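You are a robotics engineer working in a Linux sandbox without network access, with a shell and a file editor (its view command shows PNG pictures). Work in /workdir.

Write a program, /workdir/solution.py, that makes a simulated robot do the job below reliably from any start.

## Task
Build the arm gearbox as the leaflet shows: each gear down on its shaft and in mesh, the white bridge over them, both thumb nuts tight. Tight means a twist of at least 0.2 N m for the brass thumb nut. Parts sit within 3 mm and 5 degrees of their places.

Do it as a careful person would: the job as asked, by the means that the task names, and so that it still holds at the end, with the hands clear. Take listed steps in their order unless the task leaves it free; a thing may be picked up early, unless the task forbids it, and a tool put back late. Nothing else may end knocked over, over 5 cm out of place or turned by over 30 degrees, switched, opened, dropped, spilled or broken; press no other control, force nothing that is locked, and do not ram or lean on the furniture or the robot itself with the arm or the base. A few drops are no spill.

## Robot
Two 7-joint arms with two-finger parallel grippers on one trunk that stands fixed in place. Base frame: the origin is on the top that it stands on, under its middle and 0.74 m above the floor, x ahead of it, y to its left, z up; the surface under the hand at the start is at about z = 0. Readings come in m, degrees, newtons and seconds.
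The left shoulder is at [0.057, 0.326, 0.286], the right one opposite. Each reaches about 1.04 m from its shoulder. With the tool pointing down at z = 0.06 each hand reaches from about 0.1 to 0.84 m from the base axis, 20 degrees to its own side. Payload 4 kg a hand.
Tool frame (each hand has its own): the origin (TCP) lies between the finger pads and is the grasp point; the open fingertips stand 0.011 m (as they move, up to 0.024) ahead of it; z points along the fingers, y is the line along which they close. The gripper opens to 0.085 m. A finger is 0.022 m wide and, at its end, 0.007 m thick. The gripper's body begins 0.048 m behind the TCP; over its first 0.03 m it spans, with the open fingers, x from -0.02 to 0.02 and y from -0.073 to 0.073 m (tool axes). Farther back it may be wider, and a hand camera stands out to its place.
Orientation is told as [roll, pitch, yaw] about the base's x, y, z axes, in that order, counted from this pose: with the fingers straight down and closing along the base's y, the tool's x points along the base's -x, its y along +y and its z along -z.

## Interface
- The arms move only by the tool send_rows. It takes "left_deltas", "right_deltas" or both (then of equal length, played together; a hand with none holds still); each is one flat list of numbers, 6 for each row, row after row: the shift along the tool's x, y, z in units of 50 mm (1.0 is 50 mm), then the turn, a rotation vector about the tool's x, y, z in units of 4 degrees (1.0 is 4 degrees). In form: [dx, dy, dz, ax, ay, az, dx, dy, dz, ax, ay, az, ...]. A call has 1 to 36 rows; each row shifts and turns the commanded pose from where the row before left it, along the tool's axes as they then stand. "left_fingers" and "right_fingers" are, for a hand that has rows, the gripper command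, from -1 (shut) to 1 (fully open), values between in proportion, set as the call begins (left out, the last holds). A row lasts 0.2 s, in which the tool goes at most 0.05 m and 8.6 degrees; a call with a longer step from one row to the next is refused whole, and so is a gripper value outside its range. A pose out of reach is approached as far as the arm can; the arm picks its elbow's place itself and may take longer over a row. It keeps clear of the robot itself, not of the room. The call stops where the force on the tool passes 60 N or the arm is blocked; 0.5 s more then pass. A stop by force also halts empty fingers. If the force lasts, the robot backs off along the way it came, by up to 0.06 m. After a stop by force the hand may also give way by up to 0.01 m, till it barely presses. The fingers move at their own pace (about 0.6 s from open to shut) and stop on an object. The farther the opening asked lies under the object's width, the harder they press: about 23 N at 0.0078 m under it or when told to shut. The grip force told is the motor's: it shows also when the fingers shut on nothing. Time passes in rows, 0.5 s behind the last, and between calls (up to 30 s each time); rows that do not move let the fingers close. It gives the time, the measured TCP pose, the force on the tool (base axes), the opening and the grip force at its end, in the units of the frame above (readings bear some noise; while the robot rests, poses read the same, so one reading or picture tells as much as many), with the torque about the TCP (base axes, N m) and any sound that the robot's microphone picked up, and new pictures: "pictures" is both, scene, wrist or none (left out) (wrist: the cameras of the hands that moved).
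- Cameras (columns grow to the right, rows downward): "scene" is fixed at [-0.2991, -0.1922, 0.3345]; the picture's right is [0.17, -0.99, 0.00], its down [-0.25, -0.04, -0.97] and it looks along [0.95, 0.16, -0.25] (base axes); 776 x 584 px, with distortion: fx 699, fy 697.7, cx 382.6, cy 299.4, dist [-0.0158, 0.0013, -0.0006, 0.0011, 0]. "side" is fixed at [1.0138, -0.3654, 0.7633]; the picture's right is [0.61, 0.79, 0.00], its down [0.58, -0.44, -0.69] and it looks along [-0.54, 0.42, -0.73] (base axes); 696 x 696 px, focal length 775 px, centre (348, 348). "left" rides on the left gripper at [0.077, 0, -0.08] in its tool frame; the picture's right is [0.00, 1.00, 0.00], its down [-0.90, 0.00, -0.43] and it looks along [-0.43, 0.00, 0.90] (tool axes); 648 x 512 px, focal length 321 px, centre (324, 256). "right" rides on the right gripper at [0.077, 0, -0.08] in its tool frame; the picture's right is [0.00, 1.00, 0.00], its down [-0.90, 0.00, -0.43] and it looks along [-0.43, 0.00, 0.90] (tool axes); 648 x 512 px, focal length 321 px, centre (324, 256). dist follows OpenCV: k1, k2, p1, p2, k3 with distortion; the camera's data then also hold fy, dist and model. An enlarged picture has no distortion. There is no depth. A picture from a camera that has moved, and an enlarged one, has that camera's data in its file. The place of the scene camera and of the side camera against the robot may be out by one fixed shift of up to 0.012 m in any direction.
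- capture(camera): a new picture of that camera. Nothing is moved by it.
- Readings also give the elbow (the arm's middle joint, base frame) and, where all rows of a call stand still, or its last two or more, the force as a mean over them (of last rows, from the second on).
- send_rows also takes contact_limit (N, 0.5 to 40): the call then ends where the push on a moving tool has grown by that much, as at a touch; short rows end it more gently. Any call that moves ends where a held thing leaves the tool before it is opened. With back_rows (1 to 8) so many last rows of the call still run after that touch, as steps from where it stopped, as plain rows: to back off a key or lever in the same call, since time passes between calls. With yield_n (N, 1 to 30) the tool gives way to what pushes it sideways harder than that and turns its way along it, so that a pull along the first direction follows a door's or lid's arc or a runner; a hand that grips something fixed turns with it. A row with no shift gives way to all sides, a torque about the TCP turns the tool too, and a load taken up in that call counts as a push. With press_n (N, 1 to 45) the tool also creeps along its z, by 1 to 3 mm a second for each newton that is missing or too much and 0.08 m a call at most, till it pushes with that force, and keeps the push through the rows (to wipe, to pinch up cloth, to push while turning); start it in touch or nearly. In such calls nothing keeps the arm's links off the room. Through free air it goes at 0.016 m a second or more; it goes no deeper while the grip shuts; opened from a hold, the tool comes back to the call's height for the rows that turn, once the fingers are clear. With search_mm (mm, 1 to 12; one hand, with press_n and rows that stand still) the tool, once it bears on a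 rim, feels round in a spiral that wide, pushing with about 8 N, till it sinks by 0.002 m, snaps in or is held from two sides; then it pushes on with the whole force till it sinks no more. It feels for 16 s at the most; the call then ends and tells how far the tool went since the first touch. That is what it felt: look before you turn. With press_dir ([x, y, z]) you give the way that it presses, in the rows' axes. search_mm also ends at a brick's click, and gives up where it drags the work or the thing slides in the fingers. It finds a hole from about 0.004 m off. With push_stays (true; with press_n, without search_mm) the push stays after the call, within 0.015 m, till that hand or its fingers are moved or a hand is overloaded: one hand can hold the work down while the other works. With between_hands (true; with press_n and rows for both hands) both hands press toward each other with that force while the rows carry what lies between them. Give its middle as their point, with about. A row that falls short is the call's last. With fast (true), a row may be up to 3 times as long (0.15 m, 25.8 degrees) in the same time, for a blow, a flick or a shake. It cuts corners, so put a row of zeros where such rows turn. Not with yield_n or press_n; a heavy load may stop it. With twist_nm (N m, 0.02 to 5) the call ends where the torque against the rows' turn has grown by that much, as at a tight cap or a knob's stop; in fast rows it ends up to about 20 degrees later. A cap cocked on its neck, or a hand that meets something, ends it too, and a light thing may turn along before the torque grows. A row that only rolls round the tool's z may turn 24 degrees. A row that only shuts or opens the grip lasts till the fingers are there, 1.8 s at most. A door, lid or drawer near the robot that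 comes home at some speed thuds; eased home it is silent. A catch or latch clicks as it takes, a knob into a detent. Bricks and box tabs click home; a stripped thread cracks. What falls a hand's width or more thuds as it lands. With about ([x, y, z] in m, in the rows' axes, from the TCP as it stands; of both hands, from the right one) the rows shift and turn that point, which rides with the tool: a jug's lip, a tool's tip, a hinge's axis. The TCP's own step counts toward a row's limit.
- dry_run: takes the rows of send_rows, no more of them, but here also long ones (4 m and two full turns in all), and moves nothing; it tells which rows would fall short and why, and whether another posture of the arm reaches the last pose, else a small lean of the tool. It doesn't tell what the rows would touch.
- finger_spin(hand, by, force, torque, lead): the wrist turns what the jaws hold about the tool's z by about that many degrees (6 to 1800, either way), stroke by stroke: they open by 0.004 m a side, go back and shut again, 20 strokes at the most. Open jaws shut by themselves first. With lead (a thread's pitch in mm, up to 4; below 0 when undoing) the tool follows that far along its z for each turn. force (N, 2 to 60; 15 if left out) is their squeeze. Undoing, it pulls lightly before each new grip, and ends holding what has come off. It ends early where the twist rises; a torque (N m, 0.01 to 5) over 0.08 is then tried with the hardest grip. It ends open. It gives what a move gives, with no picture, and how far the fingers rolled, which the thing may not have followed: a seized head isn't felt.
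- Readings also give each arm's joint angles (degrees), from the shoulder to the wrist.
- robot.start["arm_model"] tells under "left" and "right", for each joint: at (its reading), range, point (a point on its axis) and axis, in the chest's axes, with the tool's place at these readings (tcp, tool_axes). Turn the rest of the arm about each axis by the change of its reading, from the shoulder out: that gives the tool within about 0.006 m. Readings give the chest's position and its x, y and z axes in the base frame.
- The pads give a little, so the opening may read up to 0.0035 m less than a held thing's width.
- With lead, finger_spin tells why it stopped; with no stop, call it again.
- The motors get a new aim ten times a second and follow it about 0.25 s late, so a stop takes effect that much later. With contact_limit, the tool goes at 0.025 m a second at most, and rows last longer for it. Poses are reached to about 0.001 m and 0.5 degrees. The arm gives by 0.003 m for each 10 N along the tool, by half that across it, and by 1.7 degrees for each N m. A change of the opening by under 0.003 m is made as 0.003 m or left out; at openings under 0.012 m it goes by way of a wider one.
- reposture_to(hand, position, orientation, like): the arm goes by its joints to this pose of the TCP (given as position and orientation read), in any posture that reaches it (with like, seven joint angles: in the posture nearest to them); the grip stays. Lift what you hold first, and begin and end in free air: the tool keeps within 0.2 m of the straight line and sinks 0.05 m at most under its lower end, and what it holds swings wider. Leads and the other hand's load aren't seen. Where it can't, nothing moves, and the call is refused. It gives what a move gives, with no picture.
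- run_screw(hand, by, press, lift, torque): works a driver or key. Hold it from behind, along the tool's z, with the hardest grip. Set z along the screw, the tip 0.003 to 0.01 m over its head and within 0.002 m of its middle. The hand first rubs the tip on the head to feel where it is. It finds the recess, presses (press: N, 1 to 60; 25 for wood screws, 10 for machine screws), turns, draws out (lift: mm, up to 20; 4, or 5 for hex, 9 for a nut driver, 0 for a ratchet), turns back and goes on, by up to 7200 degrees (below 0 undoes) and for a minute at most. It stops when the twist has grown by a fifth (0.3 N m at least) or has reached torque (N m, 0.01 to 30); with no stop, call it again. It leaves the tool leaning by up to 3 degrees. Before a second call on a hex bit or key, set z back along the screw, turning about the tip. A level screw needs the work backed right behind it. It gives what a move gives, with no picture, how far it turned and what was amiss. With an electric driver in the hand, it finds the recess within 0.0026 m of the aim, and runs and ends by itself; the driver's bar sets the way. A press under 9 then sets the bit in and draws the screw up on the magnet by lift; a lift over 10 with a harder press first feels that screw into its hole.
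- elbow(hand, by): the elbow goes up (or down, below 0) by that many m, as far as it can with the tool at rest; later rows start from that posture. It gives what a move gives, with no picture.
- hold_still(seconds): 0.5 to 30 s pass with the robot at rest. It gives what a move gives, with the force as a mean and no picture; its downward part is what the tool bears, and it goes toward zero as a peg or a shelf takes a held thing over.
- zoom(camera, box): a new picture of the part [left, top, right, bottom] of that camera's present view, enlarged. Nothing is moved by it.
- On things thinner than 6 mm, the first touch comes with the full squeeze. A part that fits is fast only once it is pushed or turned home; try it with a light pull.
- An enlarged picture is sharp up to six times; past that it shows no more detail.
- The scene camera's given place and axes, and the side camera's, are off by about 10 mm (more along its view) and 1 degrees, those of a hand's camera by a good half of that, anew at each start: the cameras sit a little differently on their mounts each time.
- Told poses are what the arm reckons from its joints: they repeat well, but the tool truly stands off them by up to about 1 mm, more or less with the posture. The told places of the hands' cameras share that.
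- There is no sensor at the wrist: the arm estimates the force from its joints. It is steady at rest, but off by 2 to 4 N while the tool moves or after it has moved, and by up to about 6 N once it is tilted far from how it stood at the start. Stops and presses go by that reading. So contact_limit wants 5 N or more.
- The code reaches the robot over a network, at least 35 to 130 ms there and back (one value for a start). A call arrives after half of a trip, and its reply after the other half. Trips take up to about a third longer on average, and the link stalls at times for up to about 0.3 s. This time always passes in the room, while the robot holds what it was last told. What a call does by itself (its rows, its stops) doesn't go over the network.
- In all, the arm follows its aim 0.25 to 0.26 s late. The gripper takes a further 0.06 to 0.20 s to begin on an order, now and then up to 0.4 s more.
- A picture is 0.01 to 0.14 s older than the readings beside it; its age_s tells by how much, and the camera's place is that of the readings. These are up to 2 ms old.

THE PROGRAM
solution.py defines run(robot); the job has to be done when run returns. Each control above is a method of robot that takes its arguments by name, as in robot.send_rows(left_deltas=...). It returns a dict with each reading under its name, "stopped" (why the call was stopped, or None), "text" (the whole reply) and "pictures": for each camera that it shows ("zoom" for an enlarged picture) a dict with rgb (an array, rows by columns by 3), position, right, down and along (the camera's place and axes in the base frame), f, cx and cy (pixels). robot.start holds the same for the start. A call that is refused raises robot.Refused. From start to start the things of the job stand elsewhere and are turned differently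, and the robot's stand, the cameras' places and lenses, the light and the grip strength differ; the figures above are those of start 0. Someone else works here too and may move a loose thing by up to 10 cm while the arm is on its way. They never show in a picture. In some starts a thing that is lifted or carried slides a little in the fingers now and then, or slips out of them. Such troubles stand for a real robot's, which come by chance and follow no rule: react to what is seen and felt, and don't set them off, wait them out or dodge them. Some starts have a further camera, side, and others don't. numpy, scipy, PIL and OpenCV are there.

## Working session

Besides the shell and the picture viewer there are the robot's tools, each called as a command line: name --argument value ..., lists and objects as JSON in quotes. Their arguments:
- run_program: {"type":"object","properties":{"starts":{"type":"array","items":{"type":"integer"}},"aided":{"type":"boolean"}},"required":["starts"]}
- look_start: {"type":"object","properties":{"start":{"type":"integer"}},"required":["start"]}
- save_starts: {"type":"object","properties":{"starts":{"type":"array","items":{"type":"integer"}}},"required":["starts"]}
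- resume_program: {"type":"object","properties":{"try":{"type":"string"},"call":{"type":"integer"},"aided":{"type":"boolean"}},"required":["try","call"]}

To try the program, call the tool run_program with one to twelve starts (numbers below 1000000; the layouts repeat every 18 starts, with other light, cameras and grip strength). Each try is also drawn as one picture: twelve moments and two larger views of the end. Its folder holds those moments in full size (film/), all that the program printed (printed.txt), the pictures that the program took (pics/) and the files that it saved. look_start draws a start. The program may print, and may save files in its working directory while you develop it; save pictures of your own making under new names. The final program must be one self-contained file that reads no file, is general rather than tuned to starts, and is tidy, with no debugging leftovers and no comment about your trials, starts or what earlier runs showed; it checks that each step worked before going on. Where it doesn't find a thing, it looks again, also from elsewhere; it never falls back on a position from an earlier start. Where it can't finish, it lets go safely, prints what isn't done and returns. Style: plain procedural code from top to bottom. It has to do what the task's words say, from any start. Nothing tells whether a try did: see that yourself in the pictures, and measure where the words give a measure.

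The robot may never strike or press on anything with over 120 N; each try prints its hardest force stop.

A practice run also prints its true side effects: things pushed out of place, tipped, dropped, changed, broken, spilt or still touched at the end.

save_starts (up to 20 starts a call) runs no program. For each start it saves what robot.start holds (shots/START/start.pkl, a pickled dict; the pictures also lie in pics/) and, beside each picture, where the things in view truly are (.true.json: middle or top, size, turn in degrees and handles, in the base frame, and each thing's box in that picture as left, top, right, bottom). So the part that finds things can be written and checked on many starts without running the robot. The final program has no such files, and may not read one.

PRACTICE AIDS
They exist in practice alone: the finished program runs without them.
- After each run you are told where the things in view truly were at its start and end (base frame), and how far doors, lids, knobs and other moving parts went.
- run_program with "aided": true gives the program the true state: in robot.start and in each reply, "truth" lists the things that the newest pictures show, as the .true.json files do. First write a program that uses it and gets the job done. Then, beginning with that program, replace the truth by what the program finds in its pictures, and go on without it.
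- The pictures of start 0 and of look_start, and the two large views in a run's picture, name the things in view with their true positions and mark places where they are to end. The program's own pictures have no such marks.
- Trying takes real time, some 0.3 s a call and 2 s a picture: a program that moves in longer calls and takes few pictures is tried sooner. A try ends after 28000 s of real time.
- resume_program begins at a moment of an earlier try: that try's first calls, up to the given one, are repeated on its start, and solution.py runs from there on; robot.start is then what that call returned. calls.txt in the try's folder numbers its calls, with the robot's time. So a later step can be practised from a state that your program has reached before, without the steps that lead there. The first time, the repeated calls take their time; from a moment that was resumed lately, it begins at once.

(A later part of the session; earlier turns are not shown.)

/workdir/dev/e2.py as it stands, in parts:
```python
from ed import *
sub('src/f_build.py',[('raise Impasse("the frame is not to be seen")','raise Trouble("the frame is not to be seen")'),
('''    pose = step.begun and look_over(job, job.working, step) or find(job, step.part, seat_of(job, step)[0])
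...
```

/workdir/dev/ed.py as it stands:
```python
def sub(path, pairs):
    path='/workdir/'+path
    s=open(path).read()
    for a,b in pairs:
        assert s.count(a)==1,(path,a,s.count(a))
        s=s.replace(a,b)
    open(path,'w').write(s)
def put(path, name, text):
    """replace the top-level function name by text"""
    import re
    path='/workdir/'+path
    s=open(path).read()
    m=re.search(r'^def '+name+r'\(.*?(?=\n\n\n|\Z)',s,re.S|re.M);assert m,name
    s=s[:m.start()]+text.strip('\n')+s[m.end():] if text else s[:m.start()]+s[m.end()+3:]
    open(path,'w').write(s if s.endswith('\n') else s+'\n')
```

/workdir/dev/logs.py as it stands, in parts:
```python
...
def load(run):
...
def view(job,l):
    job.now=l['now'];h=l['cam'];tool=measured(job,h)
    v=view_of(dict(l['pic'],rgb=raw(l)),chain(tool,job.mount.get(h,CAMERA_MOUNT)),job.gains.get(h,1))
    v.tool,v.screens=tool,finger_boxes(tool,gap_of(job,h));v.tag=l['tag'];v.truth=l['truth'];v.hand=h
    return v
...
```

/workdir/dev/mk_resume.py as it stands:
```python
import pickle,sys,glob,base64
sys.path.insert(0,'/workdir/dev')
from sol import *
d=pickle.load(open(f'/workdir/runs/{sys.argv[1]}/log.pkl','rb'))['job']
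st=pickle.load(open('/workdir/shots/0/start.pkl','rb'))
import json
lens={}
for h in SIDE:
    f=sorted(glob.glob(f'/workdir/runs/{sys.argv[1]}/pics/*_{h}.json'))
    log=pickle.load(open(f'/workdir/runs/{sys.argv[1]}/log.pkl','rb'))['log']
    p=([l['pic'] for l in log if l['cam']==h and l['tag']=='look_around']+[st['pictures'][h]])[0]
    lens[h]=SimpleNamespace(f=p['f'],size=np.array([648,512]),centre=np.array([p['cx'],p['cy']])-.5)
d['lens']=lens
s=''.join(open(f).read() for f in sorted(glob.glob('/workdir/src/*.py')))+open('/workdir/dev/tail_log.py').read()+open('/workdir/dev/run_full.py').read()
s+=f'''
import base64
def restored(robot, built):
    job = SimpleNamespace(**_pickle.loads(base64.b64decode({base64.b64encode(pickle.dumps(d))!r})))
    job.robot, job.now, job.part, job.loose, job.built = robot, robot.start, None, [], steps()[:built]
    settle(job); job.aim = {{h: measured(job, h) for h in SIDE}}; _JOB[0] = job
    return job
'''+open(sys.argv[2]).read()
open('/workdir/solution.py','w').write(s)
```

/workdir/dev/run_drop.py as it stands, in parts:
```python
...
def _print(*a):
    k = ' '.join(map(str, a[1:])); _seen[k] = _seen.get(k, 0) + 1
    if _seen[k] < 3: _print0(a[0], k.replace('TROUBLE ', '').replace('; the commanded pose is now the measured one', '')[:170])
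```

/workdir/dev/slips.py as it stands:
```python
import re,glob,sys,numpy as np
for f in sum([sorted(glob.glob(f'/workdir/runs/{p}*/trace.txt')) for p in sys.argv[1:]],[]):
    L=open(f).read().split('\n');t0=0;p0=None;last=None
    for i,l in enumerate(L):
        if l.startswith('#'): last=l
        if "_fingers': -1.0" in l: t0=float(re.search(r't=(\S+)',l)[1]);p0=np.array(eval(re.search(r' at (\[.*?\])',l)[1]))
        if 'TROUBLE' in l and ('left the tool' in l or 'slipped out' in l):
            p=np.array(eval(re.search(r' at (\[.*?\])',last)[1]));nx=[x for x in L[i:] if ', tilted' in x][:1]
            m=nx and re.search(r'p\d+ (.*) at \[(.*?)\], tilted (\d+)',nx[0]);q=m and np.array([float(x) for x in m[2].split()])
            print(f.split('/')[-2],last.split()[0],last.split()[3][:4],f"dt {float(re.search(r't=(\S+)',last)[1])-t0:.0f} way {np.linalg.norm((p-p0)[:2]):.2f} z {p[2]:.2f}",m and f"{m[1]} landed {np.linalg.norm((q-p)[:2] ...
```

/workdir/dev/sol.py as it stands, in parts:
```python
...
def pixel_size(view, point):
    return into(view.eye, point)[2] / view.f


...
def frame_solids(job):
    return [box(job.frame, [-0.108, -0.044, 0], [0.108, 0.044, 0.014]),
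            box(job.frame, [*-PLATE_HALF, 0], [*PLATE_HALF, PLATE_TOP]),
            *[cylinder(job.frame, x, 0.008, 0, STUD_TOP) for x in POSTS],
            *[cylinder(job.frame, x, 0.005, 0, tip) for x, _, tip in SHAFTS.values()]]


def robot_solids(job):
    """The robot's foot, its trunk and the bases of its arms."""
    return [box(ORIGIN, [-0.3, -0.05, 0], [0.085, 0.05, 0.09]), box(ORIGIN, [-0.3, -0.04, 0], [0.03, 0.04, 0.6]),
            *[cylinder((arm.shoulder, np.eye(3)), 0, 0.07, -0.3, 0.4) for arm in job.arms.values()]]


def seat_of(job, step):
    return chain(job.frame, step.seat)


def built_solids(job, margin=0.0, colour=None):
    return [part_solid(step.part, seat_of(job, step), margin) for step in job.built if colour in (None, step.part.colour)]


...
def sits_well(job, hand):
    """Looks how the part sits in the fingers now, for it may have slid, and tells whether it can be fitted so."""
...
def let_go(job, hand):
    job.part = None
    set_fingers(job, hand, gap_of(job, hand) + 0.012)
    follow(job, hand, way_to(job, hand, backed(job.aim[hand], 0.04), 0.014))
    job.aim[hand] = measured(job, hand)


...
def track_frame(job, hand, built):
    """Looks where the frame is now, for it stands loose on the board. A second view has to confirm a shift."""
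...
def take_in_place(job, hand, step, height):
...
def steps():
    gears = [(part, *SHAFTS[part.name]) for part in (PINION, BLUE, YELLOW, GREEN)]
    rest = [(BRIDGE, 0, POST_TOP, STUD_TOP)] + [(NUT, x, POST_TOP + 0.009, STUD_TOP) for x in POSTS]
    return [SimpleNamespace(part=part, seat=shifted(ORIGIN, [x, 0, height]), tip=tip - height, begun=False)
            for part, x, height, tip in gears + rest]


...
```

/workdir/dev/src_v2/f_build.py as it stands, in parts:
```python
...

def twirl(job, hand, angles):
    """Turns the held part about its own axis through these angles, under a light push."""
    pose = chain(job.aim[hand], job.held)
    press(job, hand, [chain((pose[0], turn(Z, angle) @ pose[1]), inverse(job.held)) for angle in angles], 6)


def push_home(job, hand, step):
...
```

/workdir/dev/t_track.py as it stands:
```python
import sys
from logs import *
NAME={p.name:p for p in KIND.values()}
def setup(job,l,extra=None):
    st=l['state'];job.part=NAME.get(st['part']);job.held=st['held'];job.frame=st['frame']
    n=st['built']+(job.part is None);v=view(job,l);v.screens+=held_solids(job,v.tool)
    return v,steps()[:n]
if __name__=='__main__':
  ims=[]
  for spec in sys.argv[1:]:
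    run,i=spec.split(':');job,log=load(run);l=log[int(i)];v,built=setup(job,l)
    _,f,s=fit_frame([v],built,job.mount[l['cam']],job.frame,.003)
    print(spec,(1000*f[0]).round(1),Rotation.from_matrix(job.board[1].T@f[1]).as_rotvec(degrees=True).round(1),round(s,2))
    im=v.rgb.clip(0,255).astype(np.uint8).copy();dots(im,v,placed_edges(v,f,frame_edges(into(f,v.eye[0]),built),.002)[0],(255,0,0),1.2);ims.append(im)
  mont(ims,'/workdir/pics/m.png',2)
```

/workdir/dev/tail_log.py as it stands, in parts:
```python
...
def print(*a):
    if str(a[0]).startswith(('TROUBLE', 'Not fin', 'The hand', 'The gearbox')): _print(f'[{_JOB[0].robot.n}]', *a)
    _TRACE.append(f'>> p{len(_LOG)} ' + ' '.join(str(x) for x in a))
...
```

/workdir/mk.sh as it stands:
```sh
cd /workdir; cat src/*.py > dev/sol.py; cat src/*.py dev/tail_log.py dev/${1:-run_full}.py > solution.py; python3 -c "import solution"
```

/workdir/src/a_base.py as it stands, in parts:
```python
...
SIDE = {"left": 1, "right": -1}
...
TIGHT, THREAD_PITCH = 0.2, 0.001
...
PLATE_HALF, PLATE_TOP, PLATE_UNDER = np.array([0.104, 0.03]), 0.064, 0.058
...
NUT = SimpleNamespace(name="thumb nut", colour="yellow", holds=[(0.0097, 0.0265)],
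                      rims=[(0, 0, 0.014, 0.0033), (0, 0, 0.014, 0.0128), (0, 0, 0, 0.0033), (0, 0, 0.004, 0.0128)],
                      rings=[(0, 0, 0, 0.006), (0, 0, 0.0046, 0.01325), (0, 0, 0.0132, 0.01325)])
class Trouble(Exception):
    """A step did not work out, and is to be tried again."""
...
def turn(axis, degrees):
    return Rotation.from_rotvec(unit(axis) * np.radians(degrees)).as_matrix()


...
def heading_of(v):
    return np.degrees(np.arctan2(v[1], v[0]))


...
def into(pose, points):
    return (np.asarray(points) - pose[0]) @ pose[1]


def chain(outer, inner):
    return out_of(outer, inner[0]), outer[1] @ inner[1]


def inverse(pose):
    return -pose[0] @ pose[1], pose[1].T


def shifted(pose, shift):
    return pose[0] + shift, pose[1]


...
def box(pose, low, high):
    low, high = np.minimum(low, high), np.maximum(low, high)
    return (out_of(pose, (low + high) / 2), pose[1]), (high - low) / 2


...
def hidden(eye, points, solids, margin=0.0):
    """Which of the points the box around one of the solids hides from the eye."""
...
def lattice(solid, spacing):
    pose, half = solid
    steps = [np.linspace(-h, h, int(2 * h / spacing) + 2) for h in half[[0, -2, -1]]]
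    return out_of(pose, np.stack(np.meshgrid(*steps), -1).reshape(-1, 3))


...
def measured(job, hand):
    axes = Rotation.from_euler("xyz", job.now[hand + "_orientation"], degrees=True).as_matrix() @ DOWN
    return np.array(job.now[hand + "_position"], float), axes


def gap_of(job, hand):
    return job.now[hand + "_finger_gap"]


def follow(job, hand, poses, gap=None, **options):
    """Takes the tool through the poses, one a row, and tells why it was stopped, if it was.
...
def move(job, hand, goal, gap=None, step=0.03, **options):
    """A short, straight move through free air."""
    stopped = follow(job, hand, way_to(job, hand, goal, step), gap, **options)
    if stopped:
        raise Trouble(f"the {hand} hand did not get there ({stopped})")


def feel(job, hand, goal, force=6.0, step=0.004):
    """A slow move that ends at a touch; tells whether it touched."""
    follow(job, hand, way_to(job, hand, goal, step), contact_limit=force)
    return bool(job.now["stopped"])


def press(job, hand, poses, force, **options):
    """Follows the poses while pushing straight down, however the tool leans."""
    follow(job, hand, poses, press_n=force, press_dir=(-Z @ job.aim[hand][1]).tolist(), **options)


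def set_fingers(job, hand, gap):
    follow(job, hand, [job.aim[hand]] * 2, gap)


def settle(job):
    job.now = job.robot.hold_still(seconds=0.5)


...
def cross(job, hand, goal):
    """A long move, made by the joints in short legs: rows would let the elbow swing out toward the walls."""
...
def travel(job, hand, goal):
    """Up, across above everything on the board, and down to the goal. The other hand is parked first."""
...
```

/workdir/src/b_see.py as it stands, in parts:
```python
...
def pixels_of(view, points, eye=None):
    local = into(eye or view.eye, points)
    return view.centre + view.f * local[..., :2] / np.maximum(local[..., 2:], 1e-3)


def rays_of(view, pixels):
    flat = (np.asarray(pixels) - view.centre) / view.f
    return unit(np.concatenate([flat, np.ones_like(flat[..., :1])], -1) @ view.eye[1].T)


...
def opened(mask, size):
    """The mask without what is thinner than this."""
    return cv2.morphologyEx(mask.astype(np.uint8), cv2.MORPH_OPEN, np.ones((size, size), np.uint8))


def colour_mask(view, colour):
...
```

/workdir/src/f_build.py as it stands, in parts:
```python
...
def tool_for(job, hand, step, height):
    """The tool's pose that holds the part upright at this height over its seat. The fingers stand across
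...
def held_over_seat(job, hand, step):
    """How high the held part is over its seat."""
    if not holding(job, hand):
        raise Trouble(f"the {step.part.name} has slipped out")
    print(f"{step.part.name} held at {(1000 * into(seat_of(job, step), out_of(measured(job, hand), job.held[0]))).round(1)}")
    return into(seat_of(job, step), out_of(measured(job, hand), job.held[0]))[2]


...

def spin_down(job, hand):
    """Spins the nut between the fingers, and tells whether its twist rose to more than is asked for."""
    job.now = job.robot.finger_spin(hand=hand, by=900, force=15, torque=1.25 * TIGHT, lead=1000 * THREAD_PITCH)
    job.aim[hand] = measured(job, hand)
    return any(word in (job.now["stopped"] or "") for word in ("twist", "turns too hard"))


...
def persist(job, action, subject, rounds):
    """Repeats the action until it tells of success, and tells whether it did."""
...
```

resume_program --try "029_start1015" --call 465 --aided true

```text
start 1015: the program ran to its end; ended at 1111 s after 74 calls; force stops 0; side effects: none; picture: runs/031_start1015/film.png
truly, at the start (base frame, m): motor pinion middle [0.275, -0.328, 0.019], turned -80.0 degrees; blue double gear middle [0.185, 0.107, 0.015], turned -129.0 degrees; yellow double gear middle [0.33, -0.22, 0.019], turned -90.0 degrees; output gear middle [0.291, 0.298, 0.019], turned 159.0 degrees; shaft bridge middle [0.42, -0.255, 0.025], turned -90.0 degrees; brass thumb nut middle [0.435, 0.03, 0.017], turned 177.0 degrees; brass thumb nut middle [0.49, 0.227, 0.017], turned 167.0 degrees; gearbox leaflet middle [0.661, 0.07, 0.133], turned -91.0 degrees; gearbox frame middle [0.32, -0.03, 0.065], turned -90.0 degrees; gearbox board middle [0.35, -0.03,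 0.01], turned -90.0 degrees
truly, at the end (base frame, m): motor pinion middle [0.321, 0.022, 0.074], turned 160.0 degrees; blue double gear middle [0.321, -0.013, 0.074], turned 151.0 degrees; yellow double gear middle [0.321, -0.047, 0.084], turned 3.0 degrees; output gear middle [0.321, -0.081, 0.093], turned 99.0 degrees; shaft bridge middle [0.321, -0.03, 0.108], turned -90.0 degrees; brass thumb nut middle [0.32, 0.062, 0.119], turned -121.0 degrees; brass thumb nut middle [0.321, -0.122, 0.12], turned 59.0 degrees; gearbox frame middle [0.321, -0.03, 0.065], turned -90.0 degrees; gearbox board middle [0.35, -0.03, 0.01], turned -90.0 degrees; gearbox leaflet middle [0.661, 0.07, 0.133], turned -91.0 degrees
108:25 96:20 84:16 71:22 60:22 48:7 36:26 23:19 11:31 -1:13 -12:17 -25:27 open 24 -25
-36:21 -48:31 -60:16 -72:23 -84:36 -95:24 -101:22 -109:63 -118:66 -120:45 -120:30 -121:68 open 27 -121
```

```bash
cd /workdir/dev; cat > torq.py <<'EOF'
import re,glob,sys
out=[]
for f in sum([sorted(glob.glob(f'/workdir/runs/{p}*/trace.txt')) for p in sys.argv[1:]],[]):
    L=[l for l in open(f) if l.startswith('#')];o=[];g=0
    T=lambda l:eval(re.search(r' T(\[.*?\])',l)[1])[2]
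    for a,b in zip(L,L[1:]):
        if 'twist_nm' in a and 'twist_nm' not in b: o.append(f"{T(a)-T(b):.2f}{'S'*('stopped' in a)}({1000*float(re.search(r'gap (\S+)',a)[1]):.1f})");g=float(re.search(r'gap \S+ (\S+)',a)[1])
    if o: out.append((g,f.split('/')[-2],*o))
for o in sorted(out): print(*o)
EOF
python3 torq.py 023 024 029
```

```text
21.8 029_start1016 0.02S(26.2) 0.19(25.8) 0.27(26.2) 0.20(27.0)
22.4 024_start17 0.20(26.8) 0.04(26.4) -0.04S(26.4) 0.19(26.8)
22.8 023_start0 0.08(26.5) 0.10(26.5) 0.07(26.0) -0.01(26.5) 0.26(26.8)
23.3 024_start14 0.18(26.0) 0.23(26.0) 0.21(26.8) 0.22(26.8)
23.4 029_start1018 0.17(26.0) -0.06S(26.4) 0.16(26.8) 0.15(26.8) 0.08(26.4)
25.8 024_start13 0.08(26.9) 0.12(26.3) 0.21(26.9) 0.18(26.9)
27.6 029_start1009 0.16(26.7) -0.24S(26.7) 0.30(26.1) 0.28(26.7)
27.8 029_start1013 0.21(26.9) -0.07S(26.1) 0.05(26.5) 0.19(26.9)
28.4 029_start1012 0.12S(26.4) -0.10S(26.4) 0.02(26.4) 0.14(26.7)
28.9 029_start1010 0.14(25.9) 0.31(26.9) 0.08S(26.4) 0.22(26.9)
30.8 029_start1008 0.44(26.9) -0.25S(26.5) -0.01S(26.5) 0.30(26.9)
32.6 024_start10 0.29(26.6) 0.22(26.6) 0.05S(26.3) -0.06S(26.3)
32.7 023_start4 0.12(26.2) -0.02S(26.2) 0.29(26.2) 0.05(25.9) 0.19(26.9)
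33.7 023_start6 0.32(26.7) 0.02S(26.5) -0.14S(25.9) 0.24(26.5)
33.8 023_start2 0.31(26.7) 0.29(26.7) 0.12(26.1) -0.12S(26.4)
35.2 029_start1017 0.33(26.7) -0.01S(26.5) -0.02S(26.5) 0.36(25.9)
35.5 029_start1019 -0.14S(26.2) -0.02S(26.2) -0.07S(26.2) -0.02S(26.2)
35.9 024_start15 -0.05S(26.4) -0.10S(26.4) 0.09S(26.4) -0.07S(26.4)
36.3 029_start1011 0.10(26.8) 0.34(26.4) -0.08S(26.4) -0.01S(26.4)
37.4 023_start9 0.22S(26.5) -0.05S(26.5) 0.14S(26.5) 0.12(26.9)
38.3 029_start1014 -0.18S(26.4) -0.17S(26.4) -0.26S(26.0) -0.08S(26.4)
40.0 023_start5 0.02S(26.5) -0.01S(26.5) -0.05S(26.5) -0.07S(26.5)
41.3 023_start8 -0.17S(26.9) 0.43(26.5) -0.07S(26.5) 0.01S(26.5)
41.9 024_start11 0.10S(26.5) 0.16(26.7) 0.01S(26.5) 0.06S(26.5)
42.0 029_start1015 -0.07S(26.4) 0.30(26.0) 0.01S(26.4) 0.07S(26.4)
```

```bash
cd /workdir; cat > dev/x_tight.py <<'EOF'
def _run(robot):
    job = restored(robot, 7); hand = job.working = min(SIDE, key=lambda h: job.aim[h][0][2]); step = job.built[5]
    def ang():
        t = robot.capture(camera='scene')['truth']
        n = min([x for x in t if 'nut' in x['name']], key=lambda x: np.linalg.norm(np.array(x['centre']) - seat_of(job, step)[0]))
        return int(n['yaw'])
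    T = lambda: round(100 * job.now[hand + '_wrist_torque'][2])
    def roll(a, n):
        p = job.aim[hand]; follow(job, hand, [(p[0], turn(Z, -x) @ p[1]) for x in np.linspace(0, a, n + 1)[1:]])
    track_frame(job, hand, job.built); take_in_place(job, hand, step, 0.0005); a = ang(); roll(160, 20); _print(a, ang()); let_go(job, hand)
    take_in_place(job, hand, step, 0.0005); o = []
    for k in range(22):
        roll(10, 3); a = T(); g = gap_of(job, hand)
        if k in (12, 16):
            job.now = robot.hold_still(seconds=2); o.append(f'(relax {T() - a})')
        set_fingers(job, hand, 0.034); o.append(f'{ang()}:{a - T()}/{g * 1000:.1f}'); set_fingers(job, hand, 0)
    _print(*o)
EOF
python3 dev/mk_resume.py 029_start1015 dev/x_tight.py
```

```text
(no output)
```

resume_program --try "029_start1015" --call 465 --aided true

```text
start 1015: the program ran to its end; ended at 1156 s after 110 calls; force stops 0; side effects: gb nut0 is still touched; picture: runs/032_start1015/film.png
truly, at the start (base frame, m): motor pinion middle [0.275, -0.328, 0.019], turned -80.0 degrees; blue double gear middle [0.185, 0.107, 0.015], turned -129.0 degrees; yellow double gear middle [0.33, -0.22, 0.019], turned -90.0 degrees; output gear middle [0.291, 0.298, 0.019], turned 159.0 degrees; shaft bridge middle [0.42, -0.255, 0.025], turned -90.0 degrees; brass thumb nut middle [0.435, 0.03, 0.017], turned 177.0 degrees; brass thumb nut middle [0.49, 0.227, 0.017], turned 167.0 degrees; gearbox leaflet middle [0.661, 0.07, 0.133], turned -91.0 degrees; gearbox frame middle [0.32, -0.03, 0.065], turned -90.0 degrees; gearbox board middle [0.35, -0.03, 0.01], turned -90.0 degrees
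truly, at the end (base frame, m): motor pinion middle [0.32, 0.022, 0.074], turned 160.0 degrees; blue double gear middle [0.32, -0.013, 0.074], turned 151.0 degrees; yellow double gear middle [0.32, -0.047, 0.084], turned 3.0 degrees; output gear middle [0.321, -0.081, 0.093], turned 99.0 degrees; shaft bridge middle [0.32, -0.03, 0.108], turned -90.0 degrees; brass thumb nut middle [0.32, 0.062, 0.119], turned -124.0 degrees; brass thumb nut middle [0.321, -0.122, 0.12], turned 59.0 degrees; gearbox frame middle [0.32, -0.03, 0.065], turned -90.0 degrees; gearbox board middle [0.35, -0.03, 0.01], turned -90.0 degrees; gearbox leaflet middle [0.661, 0.07, 0.133], turned -91.0 degrees
120 -41
-51:1/26.4 -61:0/26.4 -71:0/26.4 -81:-3/26.4 -91:3/26.4 -101:18/26.4 -111:39/26.4 -120:33/26.4 -121:29/26.8 -122:17/26.8 -122:41/26.4 -122:26/26.8 (relax -7) -122:9/26.8 -122:42/26.0 -123:37/26.8 -123:16/26.8 (relax -27) -123:35/26.0 -124:44/26.8 -124:18/26.8 -124:30/26.0 -124:37/26.8 -124:15/26.8
```

```bash
cd /workdir; python3 dev/mk_resume.py 029_start1016 dev/x_tight.py
```

```text
(no output)
```

resume_program --try "029_start1016" --call 460 --aided true

```text
start 1016: the program ran to its end; ended at 1198 s after 110 calls; force stops 0; side effects: gb nut0 is still touched; picture: runs/033_start1016/film.png
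truly, at the start (base frame, m): motor pinion middle [0.265, -0.351, 0.013], turned -146.0 degrees; blue double gear middle [0.178, -0.055, 0.014], turned -176.0 degrees; yellow double gear middle [0.425, 0.137, 0.019], turned 39.0 degrees; output gear middle [0.432, 0.35, 0.019], turned 26.0 degrees; shaft bridge middle [0.42, -0.205, 0.025], turned -90.0 degrees; brass thumb nut middle [0.435, -0.011, 0.017], turned 164.0 degrees; brass thumb nut middle [0.456, 0.273, 0.017], turned -105.0 degrees; gearbox leaflet middle [0.658, -0.011, 0.133], turned -87.0 degrees; gearbox frame middle [0.32, 0.02, 0.065], turned -90.0 degrees; gearbox board middle [0.35, 0.02, 0.01], turned -90.0 degrees
truly, at the end (base frame, m): motor pinion middle [0.32, 0.073, 0.074], turned -112.0 degrees; blue double gear middle [0.321, 0.038, 0.074], turned 177.0 degrees; yellow double gear middle [0.32, 0.004, 0.084], turned 112.0 degrees; output gear middle [0.321, -0.03, 0.093], turned -67.0 degrees; shaft bridge middle [0.32, 0.021, 0.108], turned -89.0 degrees; brass thumb nut middle [0.32, 0.113, 0.119], turned -127.0 degrees; brass thumb nut middle [0.321, -0.071, 0.12], turned 136.0 degrees; gearbox frame middle [0.32, 0.021, 0.065], turned -90.0 degrees; gearbox board middle [0.35, 0.02, 0.01], turned -90.0 degrees; gearbox leaflet middle [0.658, -0.011, 0.133], turned -87.0 degrees
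104 -56
-66:-1/27.0 -76:0/27.0 -86:0/27.0 -96:6/27.0 -106:4/27.0 -113:4/27.0 -115:14/25.8 -122:19/25.8 -125:30/27.0 -125:12/27.0 -125:5/25.8 -126:20/27.0 (relax -4) -126:13/27.0 -126:8/26.2 -126:13/27.0 -126:12/27.0 (relax -7) -126:19/26.2 -127:16/27.0 -127:14/27.0 -127:5/26.2 -127:25/27.0 -127:28/27.0
```

```bash
cd /workdir/dev; grep -c crack ../runs/03[0-3]*/trace.txt; cat > e6.py <<'EOF'
from ed import *
put('src/f_build.py','slip_on','''
def is_on(job, hand, step):
    """Whether the held part is on its shaft or studs: it has sunk past the tip, or it resists a light pull,
    as a nut does that has caught the first thread."""
    if held_over_seat(job, hand, step) < step.tip - (0.0012 if step.part is NUT else 0.003):
        return True
    settle(job)
    here = job.aim[hand]
    caught = feel(job, hand, shifted(here, 0.012 * Z), 7, 0.001)
    feel(job, hand, here, step=0.002)
    return caught


def slip_on(job, hand, step):
    """Brings the held part over its shaft or studs and lowers it. If it lands on the tip, it is pushed,
    and then it feels around for the hole."""
    track_frame(job, hand, job.built)
    travel(job, hand, tool_for(job, hand, step, step.tip + 0.025))
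    if not sits_well(job, hand):
        raise Trouble(f"the {step.part.name} has slid in the fingers")
    step.begun = True
    move(job, hand, tool_for(job, hand, step, step.tip + 0.012), step=0.008)
    feel(job, hand, tool_for(job, hand, step, -0.002), step=0.002)
    if held_over_seat(job, hand, step) > step.tip - 0.0012:
        press(job, hand, [job.aim[hand]] * 5, 7)
    if not is_on(job, hand, step):
        press(job, hand, [job.aim[hand]] * 2, 7, search_mm=3)
        if not is_on(job, hand, step):
            raise Trouble(f"the {step.part.name} did not go on")
    job.part = None
''')
put('src/f_build.py','twirl','''
def twirl(job, hand, angles):
    """Turns the held part about its own axis through these angles, under a light push."""
    pose = chain(job.aim[hand], job.held)
    press(job, hand, [chain((pose[0], turn(Z, angle) @ pose[1]), inverse(job.held)) for angle in angles], 6)
''')
put('src/f_build.py','spin_down','''
def spin_down(job, hand):
    """Spins the nut between the fingers for some turns, or until it stands firm."""
    job.now = job.robot.finger_spin(hand=hand, by=900, force=15, torque=TIGHT, lead=1000 * THREAD_PITCH)
    job.aim[hand] = measured(job, hand)
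''')
put('src/f_build.py','tighten','''
def wrench(job, hand):
    """Turns the nut on by a short stroke with the hardest grip, and gives its twist. The torque reading
    has an offset, so the twist is taken as the part of it that goes when the fingers open."""
    set_fingers(job, hand, 0)
    place, axes = job.aim[hand]
    follow(job, hand, [(place, turn(Z, -angle) @ axes) for angle in (4, 8, 11)])
    loaded = job.now[hand + "_wrist_torque"][2]
    set_fingers(job, hand, gap_of(job, hand) + 0.008)
    return loaded - job.now[hand + "_wrist_torque"][2]


def tighten(job, step):
    """Spins a nut onto its seat and wrenches it well past the twist asked for; tells whether that was measured."""
    hand, twists = job.working, []
    track_frame(job, hand, job.built)
    take_in_place(job, hand, step, 0.001)
    spin_down(job, hand)
    let_go(job, hand)
    track_frame(job, hand, job.built)
    take_in_place(job, hand, step, 0)
    while len(twists) < 16 and sum(twist > 1.5 * TIGHT for twist in twists) < 2:
        twists.append(wrench(job, hand))
    let_go(job, hand)
    print(f"The thumb nut has taken a twist of {max(twists):.2f} N m.")
    print("twists", np.round(twists, 2).tolist())
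    return max(twists) > 1.1 * TIGHT
''')
EOF
python3 e6.py; cd ..; cat > dev/x_tight.py <<'EOF'
def _run(robot):
    job = restored(robot, 7); hand = job.working = min(SIDE, key=lambda h: job.aim[h][0][2])
    def ang(): return [int(x['yaw']) for x in robot.capture(camera='scene')['truth'] if 'nut' in x['name']]
    for step in 2 * job.built[-2:]:
        _print(persist(job, tighten, step, 4), [l[-110:] for l in _TRACE if 'twists' in l][-1], ang())
EOF
python3 dev/mk_resume.py 029_start1016 dev/x_tight.py
```

```text
../runs/030_start1016/trace.txt:0
../runs/031_start1015/trace.txt:0
../runs/032_start1015/trace.txt:0
../runs/033_start1016/trace.txt:0
```

resume_program --try "029_start1016" --call 460 --aided true

```text
start 1016: the program ran to its end; ended at 1453 s after 240 calls; force stops 0; side effects: none; picture: runs/034_start1016/film.png
truly, at the start (base frame, m): motor pinion middle [0.265, -0.351, 0.013], turned -146.0 degrees; blue double gear middle [0.178, -0.055, 0.014], turned -176.0 degrees; yellow double gear middle [0.425, 0.137, 0.019], turned 39.0 degrees; output gear middle [0.432, 0.35, 0.019], turned 26.0 degrees; shaft bridge middle [0.42, -0.205, 0.025], turned -90.0 degrees; brass thumb nut middle [0.435, -0.011, 0.017], turned 164.0 degrees; brass thumb nut middle [0.456, 0.273, 0.017], turned -105.0 degrees; gearbox leaflet middle [0.658, -0.011, 0.133], turned -87.0 degrees; gearbox frame middle [0.32, 0.02, 0.065], turned -90.0 degrees; gearbox board middle [0.35, 0.02, 0.01], turned -90.0 degrees
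truly, at the end (base frame, m): motor pinion middle [0.321, 0.072, 0.074], turned -114.0 degrees; blue double gear middle [0.321, 0.037, 0.074], turned 176.0 degrees; yellow double gear middle [0.321, 0.003, 0.084], turned 112.0 degrees; output gear middle [0.321, -0.032, 0.093], turned -68.0 degrees; shaft bridge middle [0.321, 0.02, 0.107], turned -90.0 degrees; brass thumb nut middle [0.322, 0.112, 0.119], turned -129.0 degrees; brass thumb nut middle [0.32, -0.072, 0.119], turned -100.0 degrees; gearbox frame middle [0.321, 0.02, 0.065], turned -90.0 degrees; gearbox board middle [0.35, 0.02, 0.01], turned -90.0 degrees; gearbox leaflet middle [0.658, -0.011, 0.133], turned -87.0 degrees
True >> p2 twists [0.06, 0.24, 0.24, 0.08, 0.34, 0.21, 0.18, 0.33] [-127, 136]
True >> p5 twists [0.22, 0.19, -0.04, 0.1, 0.1, 0.04, 0.04, -0.01, 0.21, 0.05, 0.05, 0.07, 0.08, 0.03, 0.11, 0.28] [-127, -98]
True >> p8 twists [0.09, 0.15, 0.16, 0.2, 0.08, 0.32, 0.14, 0.36] [-129, -98]
True >> p11 twists [0.28, 0.3, 0.06, 0.26, 0.06, 0.06, 0.24, 0.11, 0.16, 0.16, 0.03, 0.18, 0.16, 0.09, 0.32, 0.05] [-129, -100]
```

```bash
cd /workdir; python3 dev/mk_resume.py 029_start1015 dev/x_tight.py
```

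```text
(no output)
```

resume_program --try "029_start1015" --call 465 --aided true

```text
start 1015: the program ran to its end; ended at 1259 s after 132 calls; force stops 0; side effects: none; picture: runs/035_start1015/film.png
truly, at the start (base frame, m): motor pinion middle [0.275, -0.328, 0.019], turned -80.0 degrees; blue double gear middle [0.185, 0.107, 0.015], turned -129.0 degrees; yellow double gear middle [0.33, -0.22, 0.019], turned -90.0 degrees; output gear middle [0.291, 0.298, 0.019], turned 159.0 degrees; shaft bridge middle [0.42, -0.255, 0.025], turned -90.0 degrees; brass thumb nut middle [0.435, 0.03, 0.017], turned 177.0 degrees; brass thumb nut middle [0.49, 0.227, 0.017], turned 167.0 degrees; gearbox leaflet middle [0.661, 0.07, 0.133], turned -91.0 degrees; gearbox frame middle [0.32, -0.03, 0.065], turned -90.0 degrees; gearbox board middle [0.35, -0.03, 0.01], turned -90.0 degrees
truly, at the end (base frame, m): motor pinion middle [0.321, 0.022, 0.074], turned 160.0 degrees; blue double gear middle [0.321, -0.013, 0.074], turned 151.0 degrees; yellow double gear middle [0.32, -0.047, 0.084], turned 3.0 degrees; output gear middle [0.321, -0.081, 0.093], turned 99.0 degrees; shaft bridge middle [0.321, -0.03, 0.107], turned -90.0 degrees; brass thumb nut middle [0.32, 0.062, 0.119], turned -122.0 degrees; brass thumb nut middle [0.321, -0.122, 0.119], turned 172.0 degrees; gearbox frame middle [0.321, -0.03, 0.065], turned -90.0 degrees; gearbox board middle [0.35, -0.03, 0.01], turned -90.0 degrees; gearbox leaflet middle [0.661, 0.07, 0.133], turned -91.0 degrees
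True >> p2 twists [0.31, 0.46] [-121, 59]
True >> p5 twists [0.42, 0.23, 0.31] [-121, 178]
True >> p8 twists [0.09, 0.5, 0.29, 0.07, 0.47] [-122, 178]
True >> p11 twists [0.54, 0.37] [-122, 172]
```

```bash
cd /workdir/dev; cat > t_br.py <<'EOF'
import sys
from t_track import *
ims=[]
for run in ['026_start19','026_start22','026_start41','026_start46']:
    job,log=load(run);T=[t for l in log for t in (l['truth'] or []) if t['name']=='shaft bridge'][-1];print(run,T)
    L=[(i,l) for i,l in enumerate(log) if l['tag']=='look_around' and any(t['name']=='shaft bridge' and np.allclose(t['centre'],T['centre'],atol=.003) for t in l['truth'] or [])]
    print([i for i,l in L])
    for i,l in [L[0],L[1],L[len(L)//2],L[-2]]:
        v=view(job,l);im=v.rgb.clip(0,255).astype(np.uint8).copy();m=colour_mask(v,'white').astype(np.uint8)
        im[(m-cv2.erode(m,np.ones((3,3),np.uint8)))>0]=(255,0,255)
        c=pixels_of(v,np.array(T['centre']));s=.15/pixel_size(v,np.array(T['centre']));k=150/s
        ims.append(cv2.warpAffine(im,np.array([[k,0,150-k*c[0]],[0,k,150-k*c[1]]]),(300,300)))
cv2.imwrite('/workdir/pics/m.png',np.vstack([np.hstack(ims[i:i+4]) for i in range(0,16,4)])[...,::-1])
EOF
python3 t_br.py
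```

```text
026_start19 {'name': 'shaft bridge', 'centre': [0.325, 0.09, 0.07], 'size': [0.206, 0.024, 0.009], 'yaw': 16.0, 'tilt': 90, 'foot_top_z': [0.01, 0.13]}
[66, 67, 68, 69, 70, 71, 72, 73, 74, 75, 76, 77, 78, 79, 81, 83, 84, 85, 86, 87, 88, 89, 90, 91, 92, 93, 94, 95, 96, 97, 98, 99, 100, 101, 102, 103, 104, 105]
026_start22 {'name': 'shaft bridge', 'centre': [0.52, -0.076, 0.062], 'size': [0.206, 0.024, 0.009], 'yaw': -41.0, 'tilt': 139, 'foot_top_z': [0.01, 0.114]}
[61, 62, 63, 64, 65, 66, 67, 68, 69, 70, 71, 72, 73, 74, 75, 76, 77, 78, 79, 80, 81, 82, 83, 84, 85, 86, 87, 88, 89, 90, 91, 92, 93, 94, 95, 96, 97, 98]
026_start41 {'name': 'shaft bridge', 'centre': [0.444, -0.126, 0.043], 'size': [0.206, 0.024, 0.009], 'yaw': -99.0, 'tilt': 158, 'foot_top_z': [0.0, 0.085]}
[95, 96, 97, 98, 99, 100, 101, 102, 103, 104, 105, 106, 107, 108, 109, 110, 111, 112, 113, 114, 115, 116, 117, 118, 119, 120, 121, 122, 123, 124, 125, 126, 127, 128, 129, 130, 131, 132, 133, 134, 135, 136, 137, 138, 139, 140]
026_start46 {'name': 'shaft bridge', 'centre': [0.645, -0.024, 0.022], 'size': [0.206, 0.024, 0.009], 'yaw': 89.0, 'tilt': 90, 'foot_top_z': [0.01, 0.034]}
[67, 68, 69, 70, 71, 72, 73, 74, 75, 76, 77, 78, 79, 80, 81, 82, 83, 84, 85, 86, 87, 88, 89, 90, 91, 92, 93, 94, 95, 96, 97, 98, 99, 100, 101, 102, 103, 104, 105, 106, 107, 108, 109, 110, 111, 112, 113, 114, 115, 116, 117, 118]
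```

View /workdir/pics/m.png

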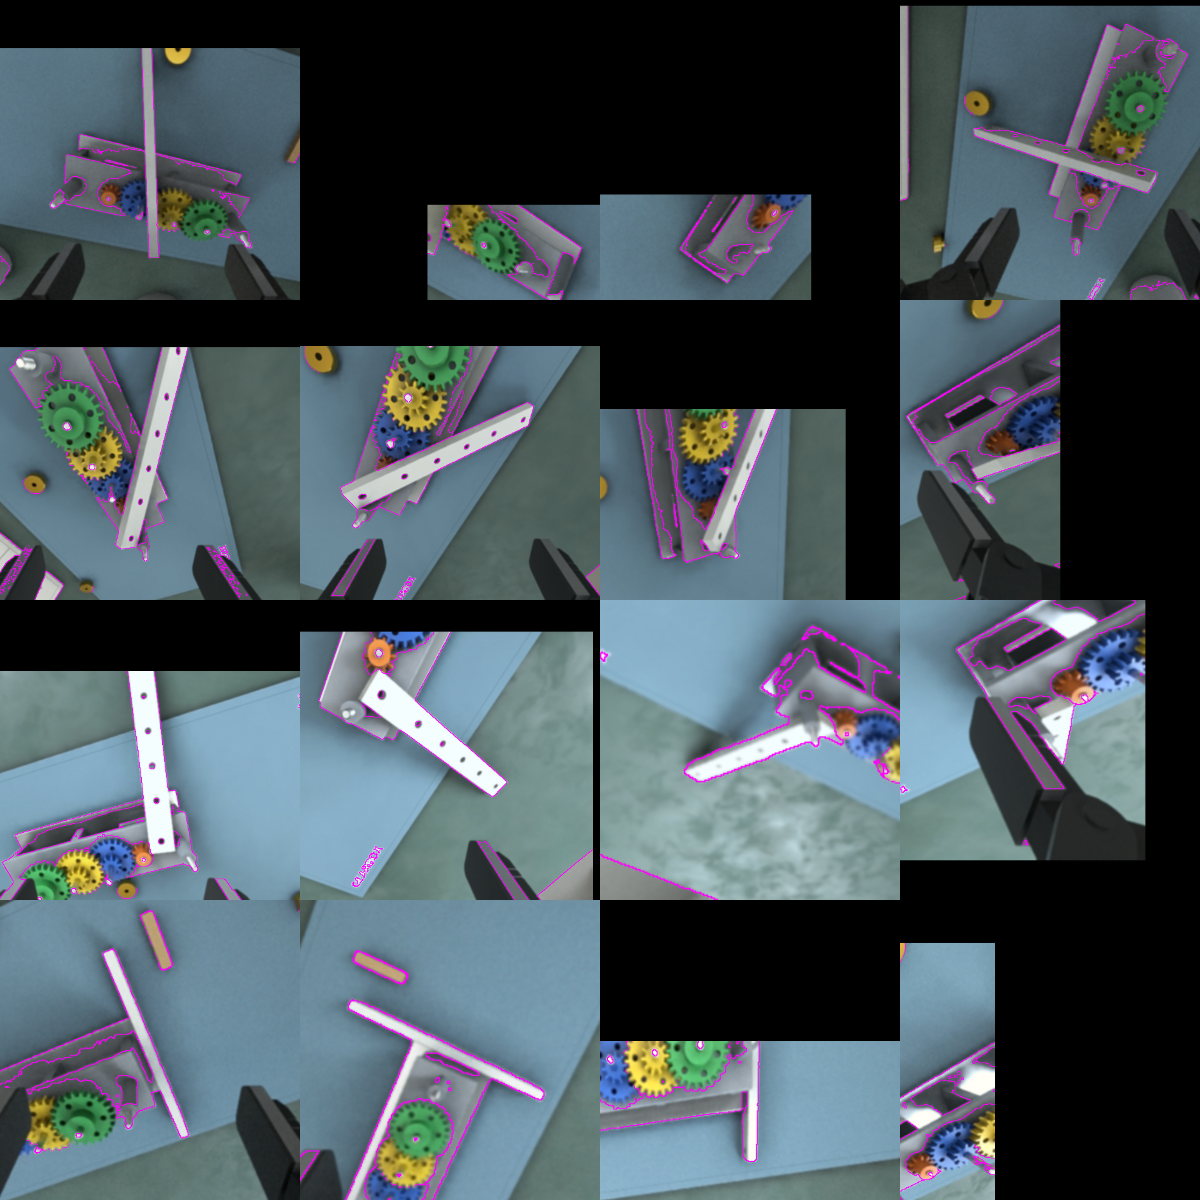

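```bash
cd /workdir/dev; python3 slips.py 026 029; for s in 1008 1010 1014; do grep -A9 "bridge before the fingers" ../runs/029_start$s/trace.txt | sed 's/ F\[.*gap/ gap/; s/{[^}]*}//' | tail -8 | cut -c1-150; done
```

```text
026_start41 #57 repo dt 7 way 0.16 z 0.18 pinion landed 0.01 from hand, 0.16 from origin, tilt 109
026_start41 #110 send dt 2 way 0.04 z 0.18 pinion landed 0.12 from hand, 0.11 from origin, tilt 114
029_start1012 #330 send dt 2 way 0.00 z 0.08 thumb nut landed 0.00 from hand, 0.00 from origin, tilt 1
029_start1015 #76 send dt 2 way 0.00 z 0.09 pinion landed 0.01 from hand, 0.00 from origin, tilt 0
029_start1017 #338 send dt 1 way 0.00 z 0.07 bridge landed 0.00 from hand, 0.00 from origin, tilt 1
029_start1017 #407 repo dt 11 way 0.10 z 0.18 thumb nut landed 0.01 from hand, 0.10 from origin, tilt 0
029_start1019 #56 repo dt 6 way 0.04 z 0.18 pinion landed 0.01 from hand, 0.03 from origin, tilt 0
029_start1019 #290 repo dt 6 way 0.10 z 0.18 thumb nut landed 0.00 from hand, 0.10 from origin, tilt 0
#219 p53 t=390.5 send_rows right  at [0.7473, 0.0704, 0.0397] [0.1, 23.8, -180.0] gap 0.0242 30.6 q[36, 70, 2, 40, 15, 51, -43] 
#220 p53 t=391.4 send_rows right  at [0.7472, 0.0696, 0.0656] [0.0, 23.8, 180.0] gap 0.0242 30.5 q[36, 68, 2, 40, 14, 54, -42] 
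#221 p53 t=393.2 send_rows right  at [0.7063, 0.0699, 0.1794] [0.1, 23.8, -180.0] gap 0.0242 30.9 q[38, 56, 2, 45, 14, 61, -42] 
>> p54 bridge in the fingers: slid [0.1 0.1 0.5] mm, turned [ 0.1  0.3 -0.1] (0.94)
#224 p54 t=399.3 reposture_to right  at [0.6181, -0.0224, 0.1797] [1.3, 17.0, -131.2] gap 0.0242 31.0 q[26, 39, -1, 76, -6, 48, 26] 
#225 p54 t=403.5 reposture_to right  at [0.5302, -0.1146, 0.18] [0.1, 23.8, -90.0] gap 0.0242 30.6 q[9, 32, -3, 93, -28, 53, 95] 
>> p55 frame moved [-0.4 -0.2  0. ] mm, 0.0 (0.65)
#228 p55 t=413.5 reposture_to right  at [0.522, -0.0304, 0.1799] [0.0, 23.6, -179.8] gap 0.0242 30.9 q[42, 29, 1, 99, 25, 37, -59] 
#245 p58 t=455.3 send_rows right  at [0.4206, -0.3034, 0.0409] [-0.1, -6.0, -89.4] gap 0.024 28.8 q[10, 34, 2, 122, 12, 26, 71] 
#246 p58 t=456.3 send_rows right  at [0.4209, -0.3029, 0.0658] [-0.1, -6.0, -89.4] gap 0.024 28.9 q[10, 30, 0, 120, 11, 30, 72] 
#247 p58 t=457.8 send_rows right  at [0.4211, -0.2922, 0.1803] [-0.1, -6.0, -89.4] gap 0.024 28.9 q[9, 17, -3, 112, 8, 52, 74] 
>> p59 bridge in the fingers: slid [ 0.7 -0.1  2.4] mm, turned [-0.5 -0.5 -0.2] (0.91)
#250 p59 t=463.5 reposture_to right  at [0.3564, -0.1856, 0.1835] [0.3, -4.1, -134.5] gap 0.024 29.1 q[27, 15, 0, 115, 2, 54, 17] 
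#251 p59 t=467.2 reposture_to right  at [0.2923, -0.0791, 0.1875] [-0.2, -5.6, -179.5] gap 0.024 28.2 q[43, 16, 0, 112, -5, 56, -40] 
>> p60 frame moved [ 0.2 -0.2  0. ] mm, 0.1 (0.70)
#254 p60 t=473.5 reposture_to right  at [0.3203, -0.0781, 0.1799] [-0.4, -5.4, -89.8] gap 0.024 28.4 q[47, 19, 1, 109, 4, 56, 41] 
#295 p71 t=514.9 send_rows right  at [0.37, -0.3011, 0.0401] [0.0, -12.1, -90.7] gap 0.024 39.3 q[20, 32, 4, 129, 23, 24, 52] 
#296 p71 t=515.9 send_rows right  at [0.3696, -0.3004, 0.0653] [0.0, -12.0, -90.7] gap 0.024 38.4 q[18, 28, 2, 128, 22, 29, 53] 
#297 p71 t=517.2 send_rows right  at [0.3704, -0.2795, 0.1804] [0.0, -12.0, -90.7] gap 0.024 38.4 q[18, 14, -3, 118, 15, 53, 59] 
>> p72 bridge in the fingers: slid [ 0.2  0.1 -0.8] mm, turned [ 0.3  0.  -0.1] (0.91)
#300 p72 t=522.1 reposture_to right  at [0.3133, -0.1799, 0.1844] [-0.2, -8.8, -135.2] gap 0.024 39.1 q[30, 14, -2, 116, 3, 58, 11] 
#301 p72 t=525.3 reposture_to right  at [0.2558, -0.0797, 0.1894] [-0.2, -12.0, -179.7] gap 0.024 39.0 q[43, 16, -1, 113, -10, 60, -38] 
>> p73 frame moved [ 1.2 -0.2  0. ] mm, -0.7 (0.76)
#304 p73 t=530.6 reposture_to right  at [0.2698, -0.077, 0.1799] [0.2, -12.0, -90.6] gap 0.024 38.8 q[54, 19, -3, 110, 8, 61, 28] 
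```

```bash
cd /workdir/dev; grep -n ndimage ../src/*.py; cat > t_carve.py <<'EOF'
import sys,time
from t_track import *

def white_votes(job, view, points):
    """For each point 1 where the view shows it white, -2 where not, and 0 where something known is in line with it."""
    pixels = np.stack(np.meshgrid(*(np.arange(0, n, 2) for n in view.size)), -1)
    known = [job.leaflet, *view.screens, *frame_solids(job), *built_solids(job), *robot_solids(job)]
    in_line = hidden(view.eye[0], view.eye[0] + rays_of(view, pixels.reshape(-1, 2)), known, 0.003)
    votes = np.where(opened(colour_mask(view, "white"), 3)[::2, ::2], 1, -2) * ~in_line.reshape(pixels.shape[:2])
    return ndimage.map_coordinates(votes.T, pixels_of(view, points).T / 2, order=0)

def carve(job, views):
    points = lattice(box(job.board, [-0.42, -0.27, 0.005], [0.42, 0.22, 0.125]), 0.004)
    votes = sum(white_votes(job, view, points) for view in views)
    points = points[votes >= max(2, votes.max() / 2)]; P = points
    middle = np.median(points, 0)
    near = np.linalg.norm(points - middle, axis=1) < 0.15
    for reach in (0.04, 0.025, 0.02):
        middle = points[near].mean(0)
        way = np.linalg.eigh(np.cov(points[near].T))[1][:, 2]
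        near = np.linalg.norm(np.cross(points - middle, way), axis=1) < reach
    way *= np.sign(way @ (job.frame[0] + PLATE_TOP * Z - middle))
    along = (points[near] - middle) @ way
    return middle + way * (np.percentile(along, 1) + 0.103), way, np.ptp(along), P, votes.max()
if __name__=='__main__':
  ims=[]
  for run in ['026_start19','026_start22','026_start41','026_start46']:
    job,log=load(run);T=[t for l in log for t in (l['truth'] or []) if t['name']=='shaft bridge'][-1];job.built=steps()[:4]
    i0=min(i for i,l in enumerate(log) if any(t['name']=='shaft bridge' and np.allclose(t['centre'],T['centre'],atol=.003) for t in l['truth'] or []))
    L=[l for l in log[i0:] if l['tag']=='look_around' and l['now'][l['cam']+'_position'][2]>.28];print(run,len(L),T['yaw'],T['foot_top_z'])
    for S in (L[-36:-24],L[-24:-12],L[-12:],L[-36:-12]):
        if not S: ims.append(np.zeros((200,300,3),np.uint8));continue
        t=time.time();c,w,n,P,m=carve(job,[view(job,l) for l in S]);e=c-T['centre']
        print(len(S),m,len(P),'along',round(1000*e@w),'across',(1000*(e-(e@w)*w)).round(),'yaw',round(heading_of(w)),'slope',round(np.degrees(np.arcsin(w[2]))),round(n,3),round(time.time()-t,1))
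        im=np.zeros((200,300,3),np.uint8);q=into(job.board,P)
        for p in q: im[int(70-p[1]*300)%200,int(150+p[0]*340)]=255;im[int(199-p[2]*300),int(150+p[1]*300)]=(0,255,0)
        ims.append(im)
  cv2.imwrite('/workdir/pics/m.png',np.vstack([np.hstack(ims[i:i+4]) for i in range(0,16,4)])[...,::-1])
EOF
cd ..; sh mk.sh; cd dev; python3 t_carve.py
```

```text
../src/a_base.py:12:from scipy import ndimage
026_start19 30 16.0 [0.01, 0.13]
6 6 977 along -3 across [-1. -1. -2.] yaw -165 slope 30 0.216 2.1
12 5 530 along 6 across [1. 0. 1.] yaw -164 slope 27 0.205 4.0
12 7 505 along 2 across [-1. -0. -2.] yaw -164 slope 25 0.207 3.7
18 11 673 along 0 across [-0. -1. -1.] yaw -164 slope 28 0.208 6.1
026_start22 30 -41.0 [0.01, 0.114]
6 6 1346 along -5 across [ 4. -2.  7.] yaw 137 slope 33 0.159 2.2
12 11 1212 along 0 across [-3. -2. -3.] yaw 141 slope 23 0.106 4.6
12 10 1332 along 0 across [ 8. -3. 10.] yaw 134 slope 37 0.148 4.2
18 16 1130 along -1 across [ 1. -2.  4.] yaw 138 slope 30 0.116 6.2
026_start41 39 -99.0 [0.0, 0.085]
12 10 1815 along 3 across [-0. -0.  0.] yaw 81 slope 22 0.176 4.1
12 10 1796 along 3 across [-0. -0.  0.] yaw 82 slope 22 0.177 4.2
12 11 1738 along 3 across [-0. -0.  1.] yaw 82 slope 22 0.172 3.7
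24 20 1769 along 2 across [-0. -0.  0.] yaw 82 slope 22 0.175 7.5
026_start46 42 89.0 [0.01, 0.034]
12 10 746 along 3 across [0. 0. 3.] yaw -91 slope 0 0.203 4.4
12 11 480 along 4 across [-0. -0.  3.] yaw 89 slope 0 0.203 4.4
12 9 690 along 3 across [ 0. -0.  2.] yaw -91 slope 0 0.203 3.8
24 21 489 along 4 across [-0. -0.  3.] yaw 89 slope 0 0.203 8.6
```

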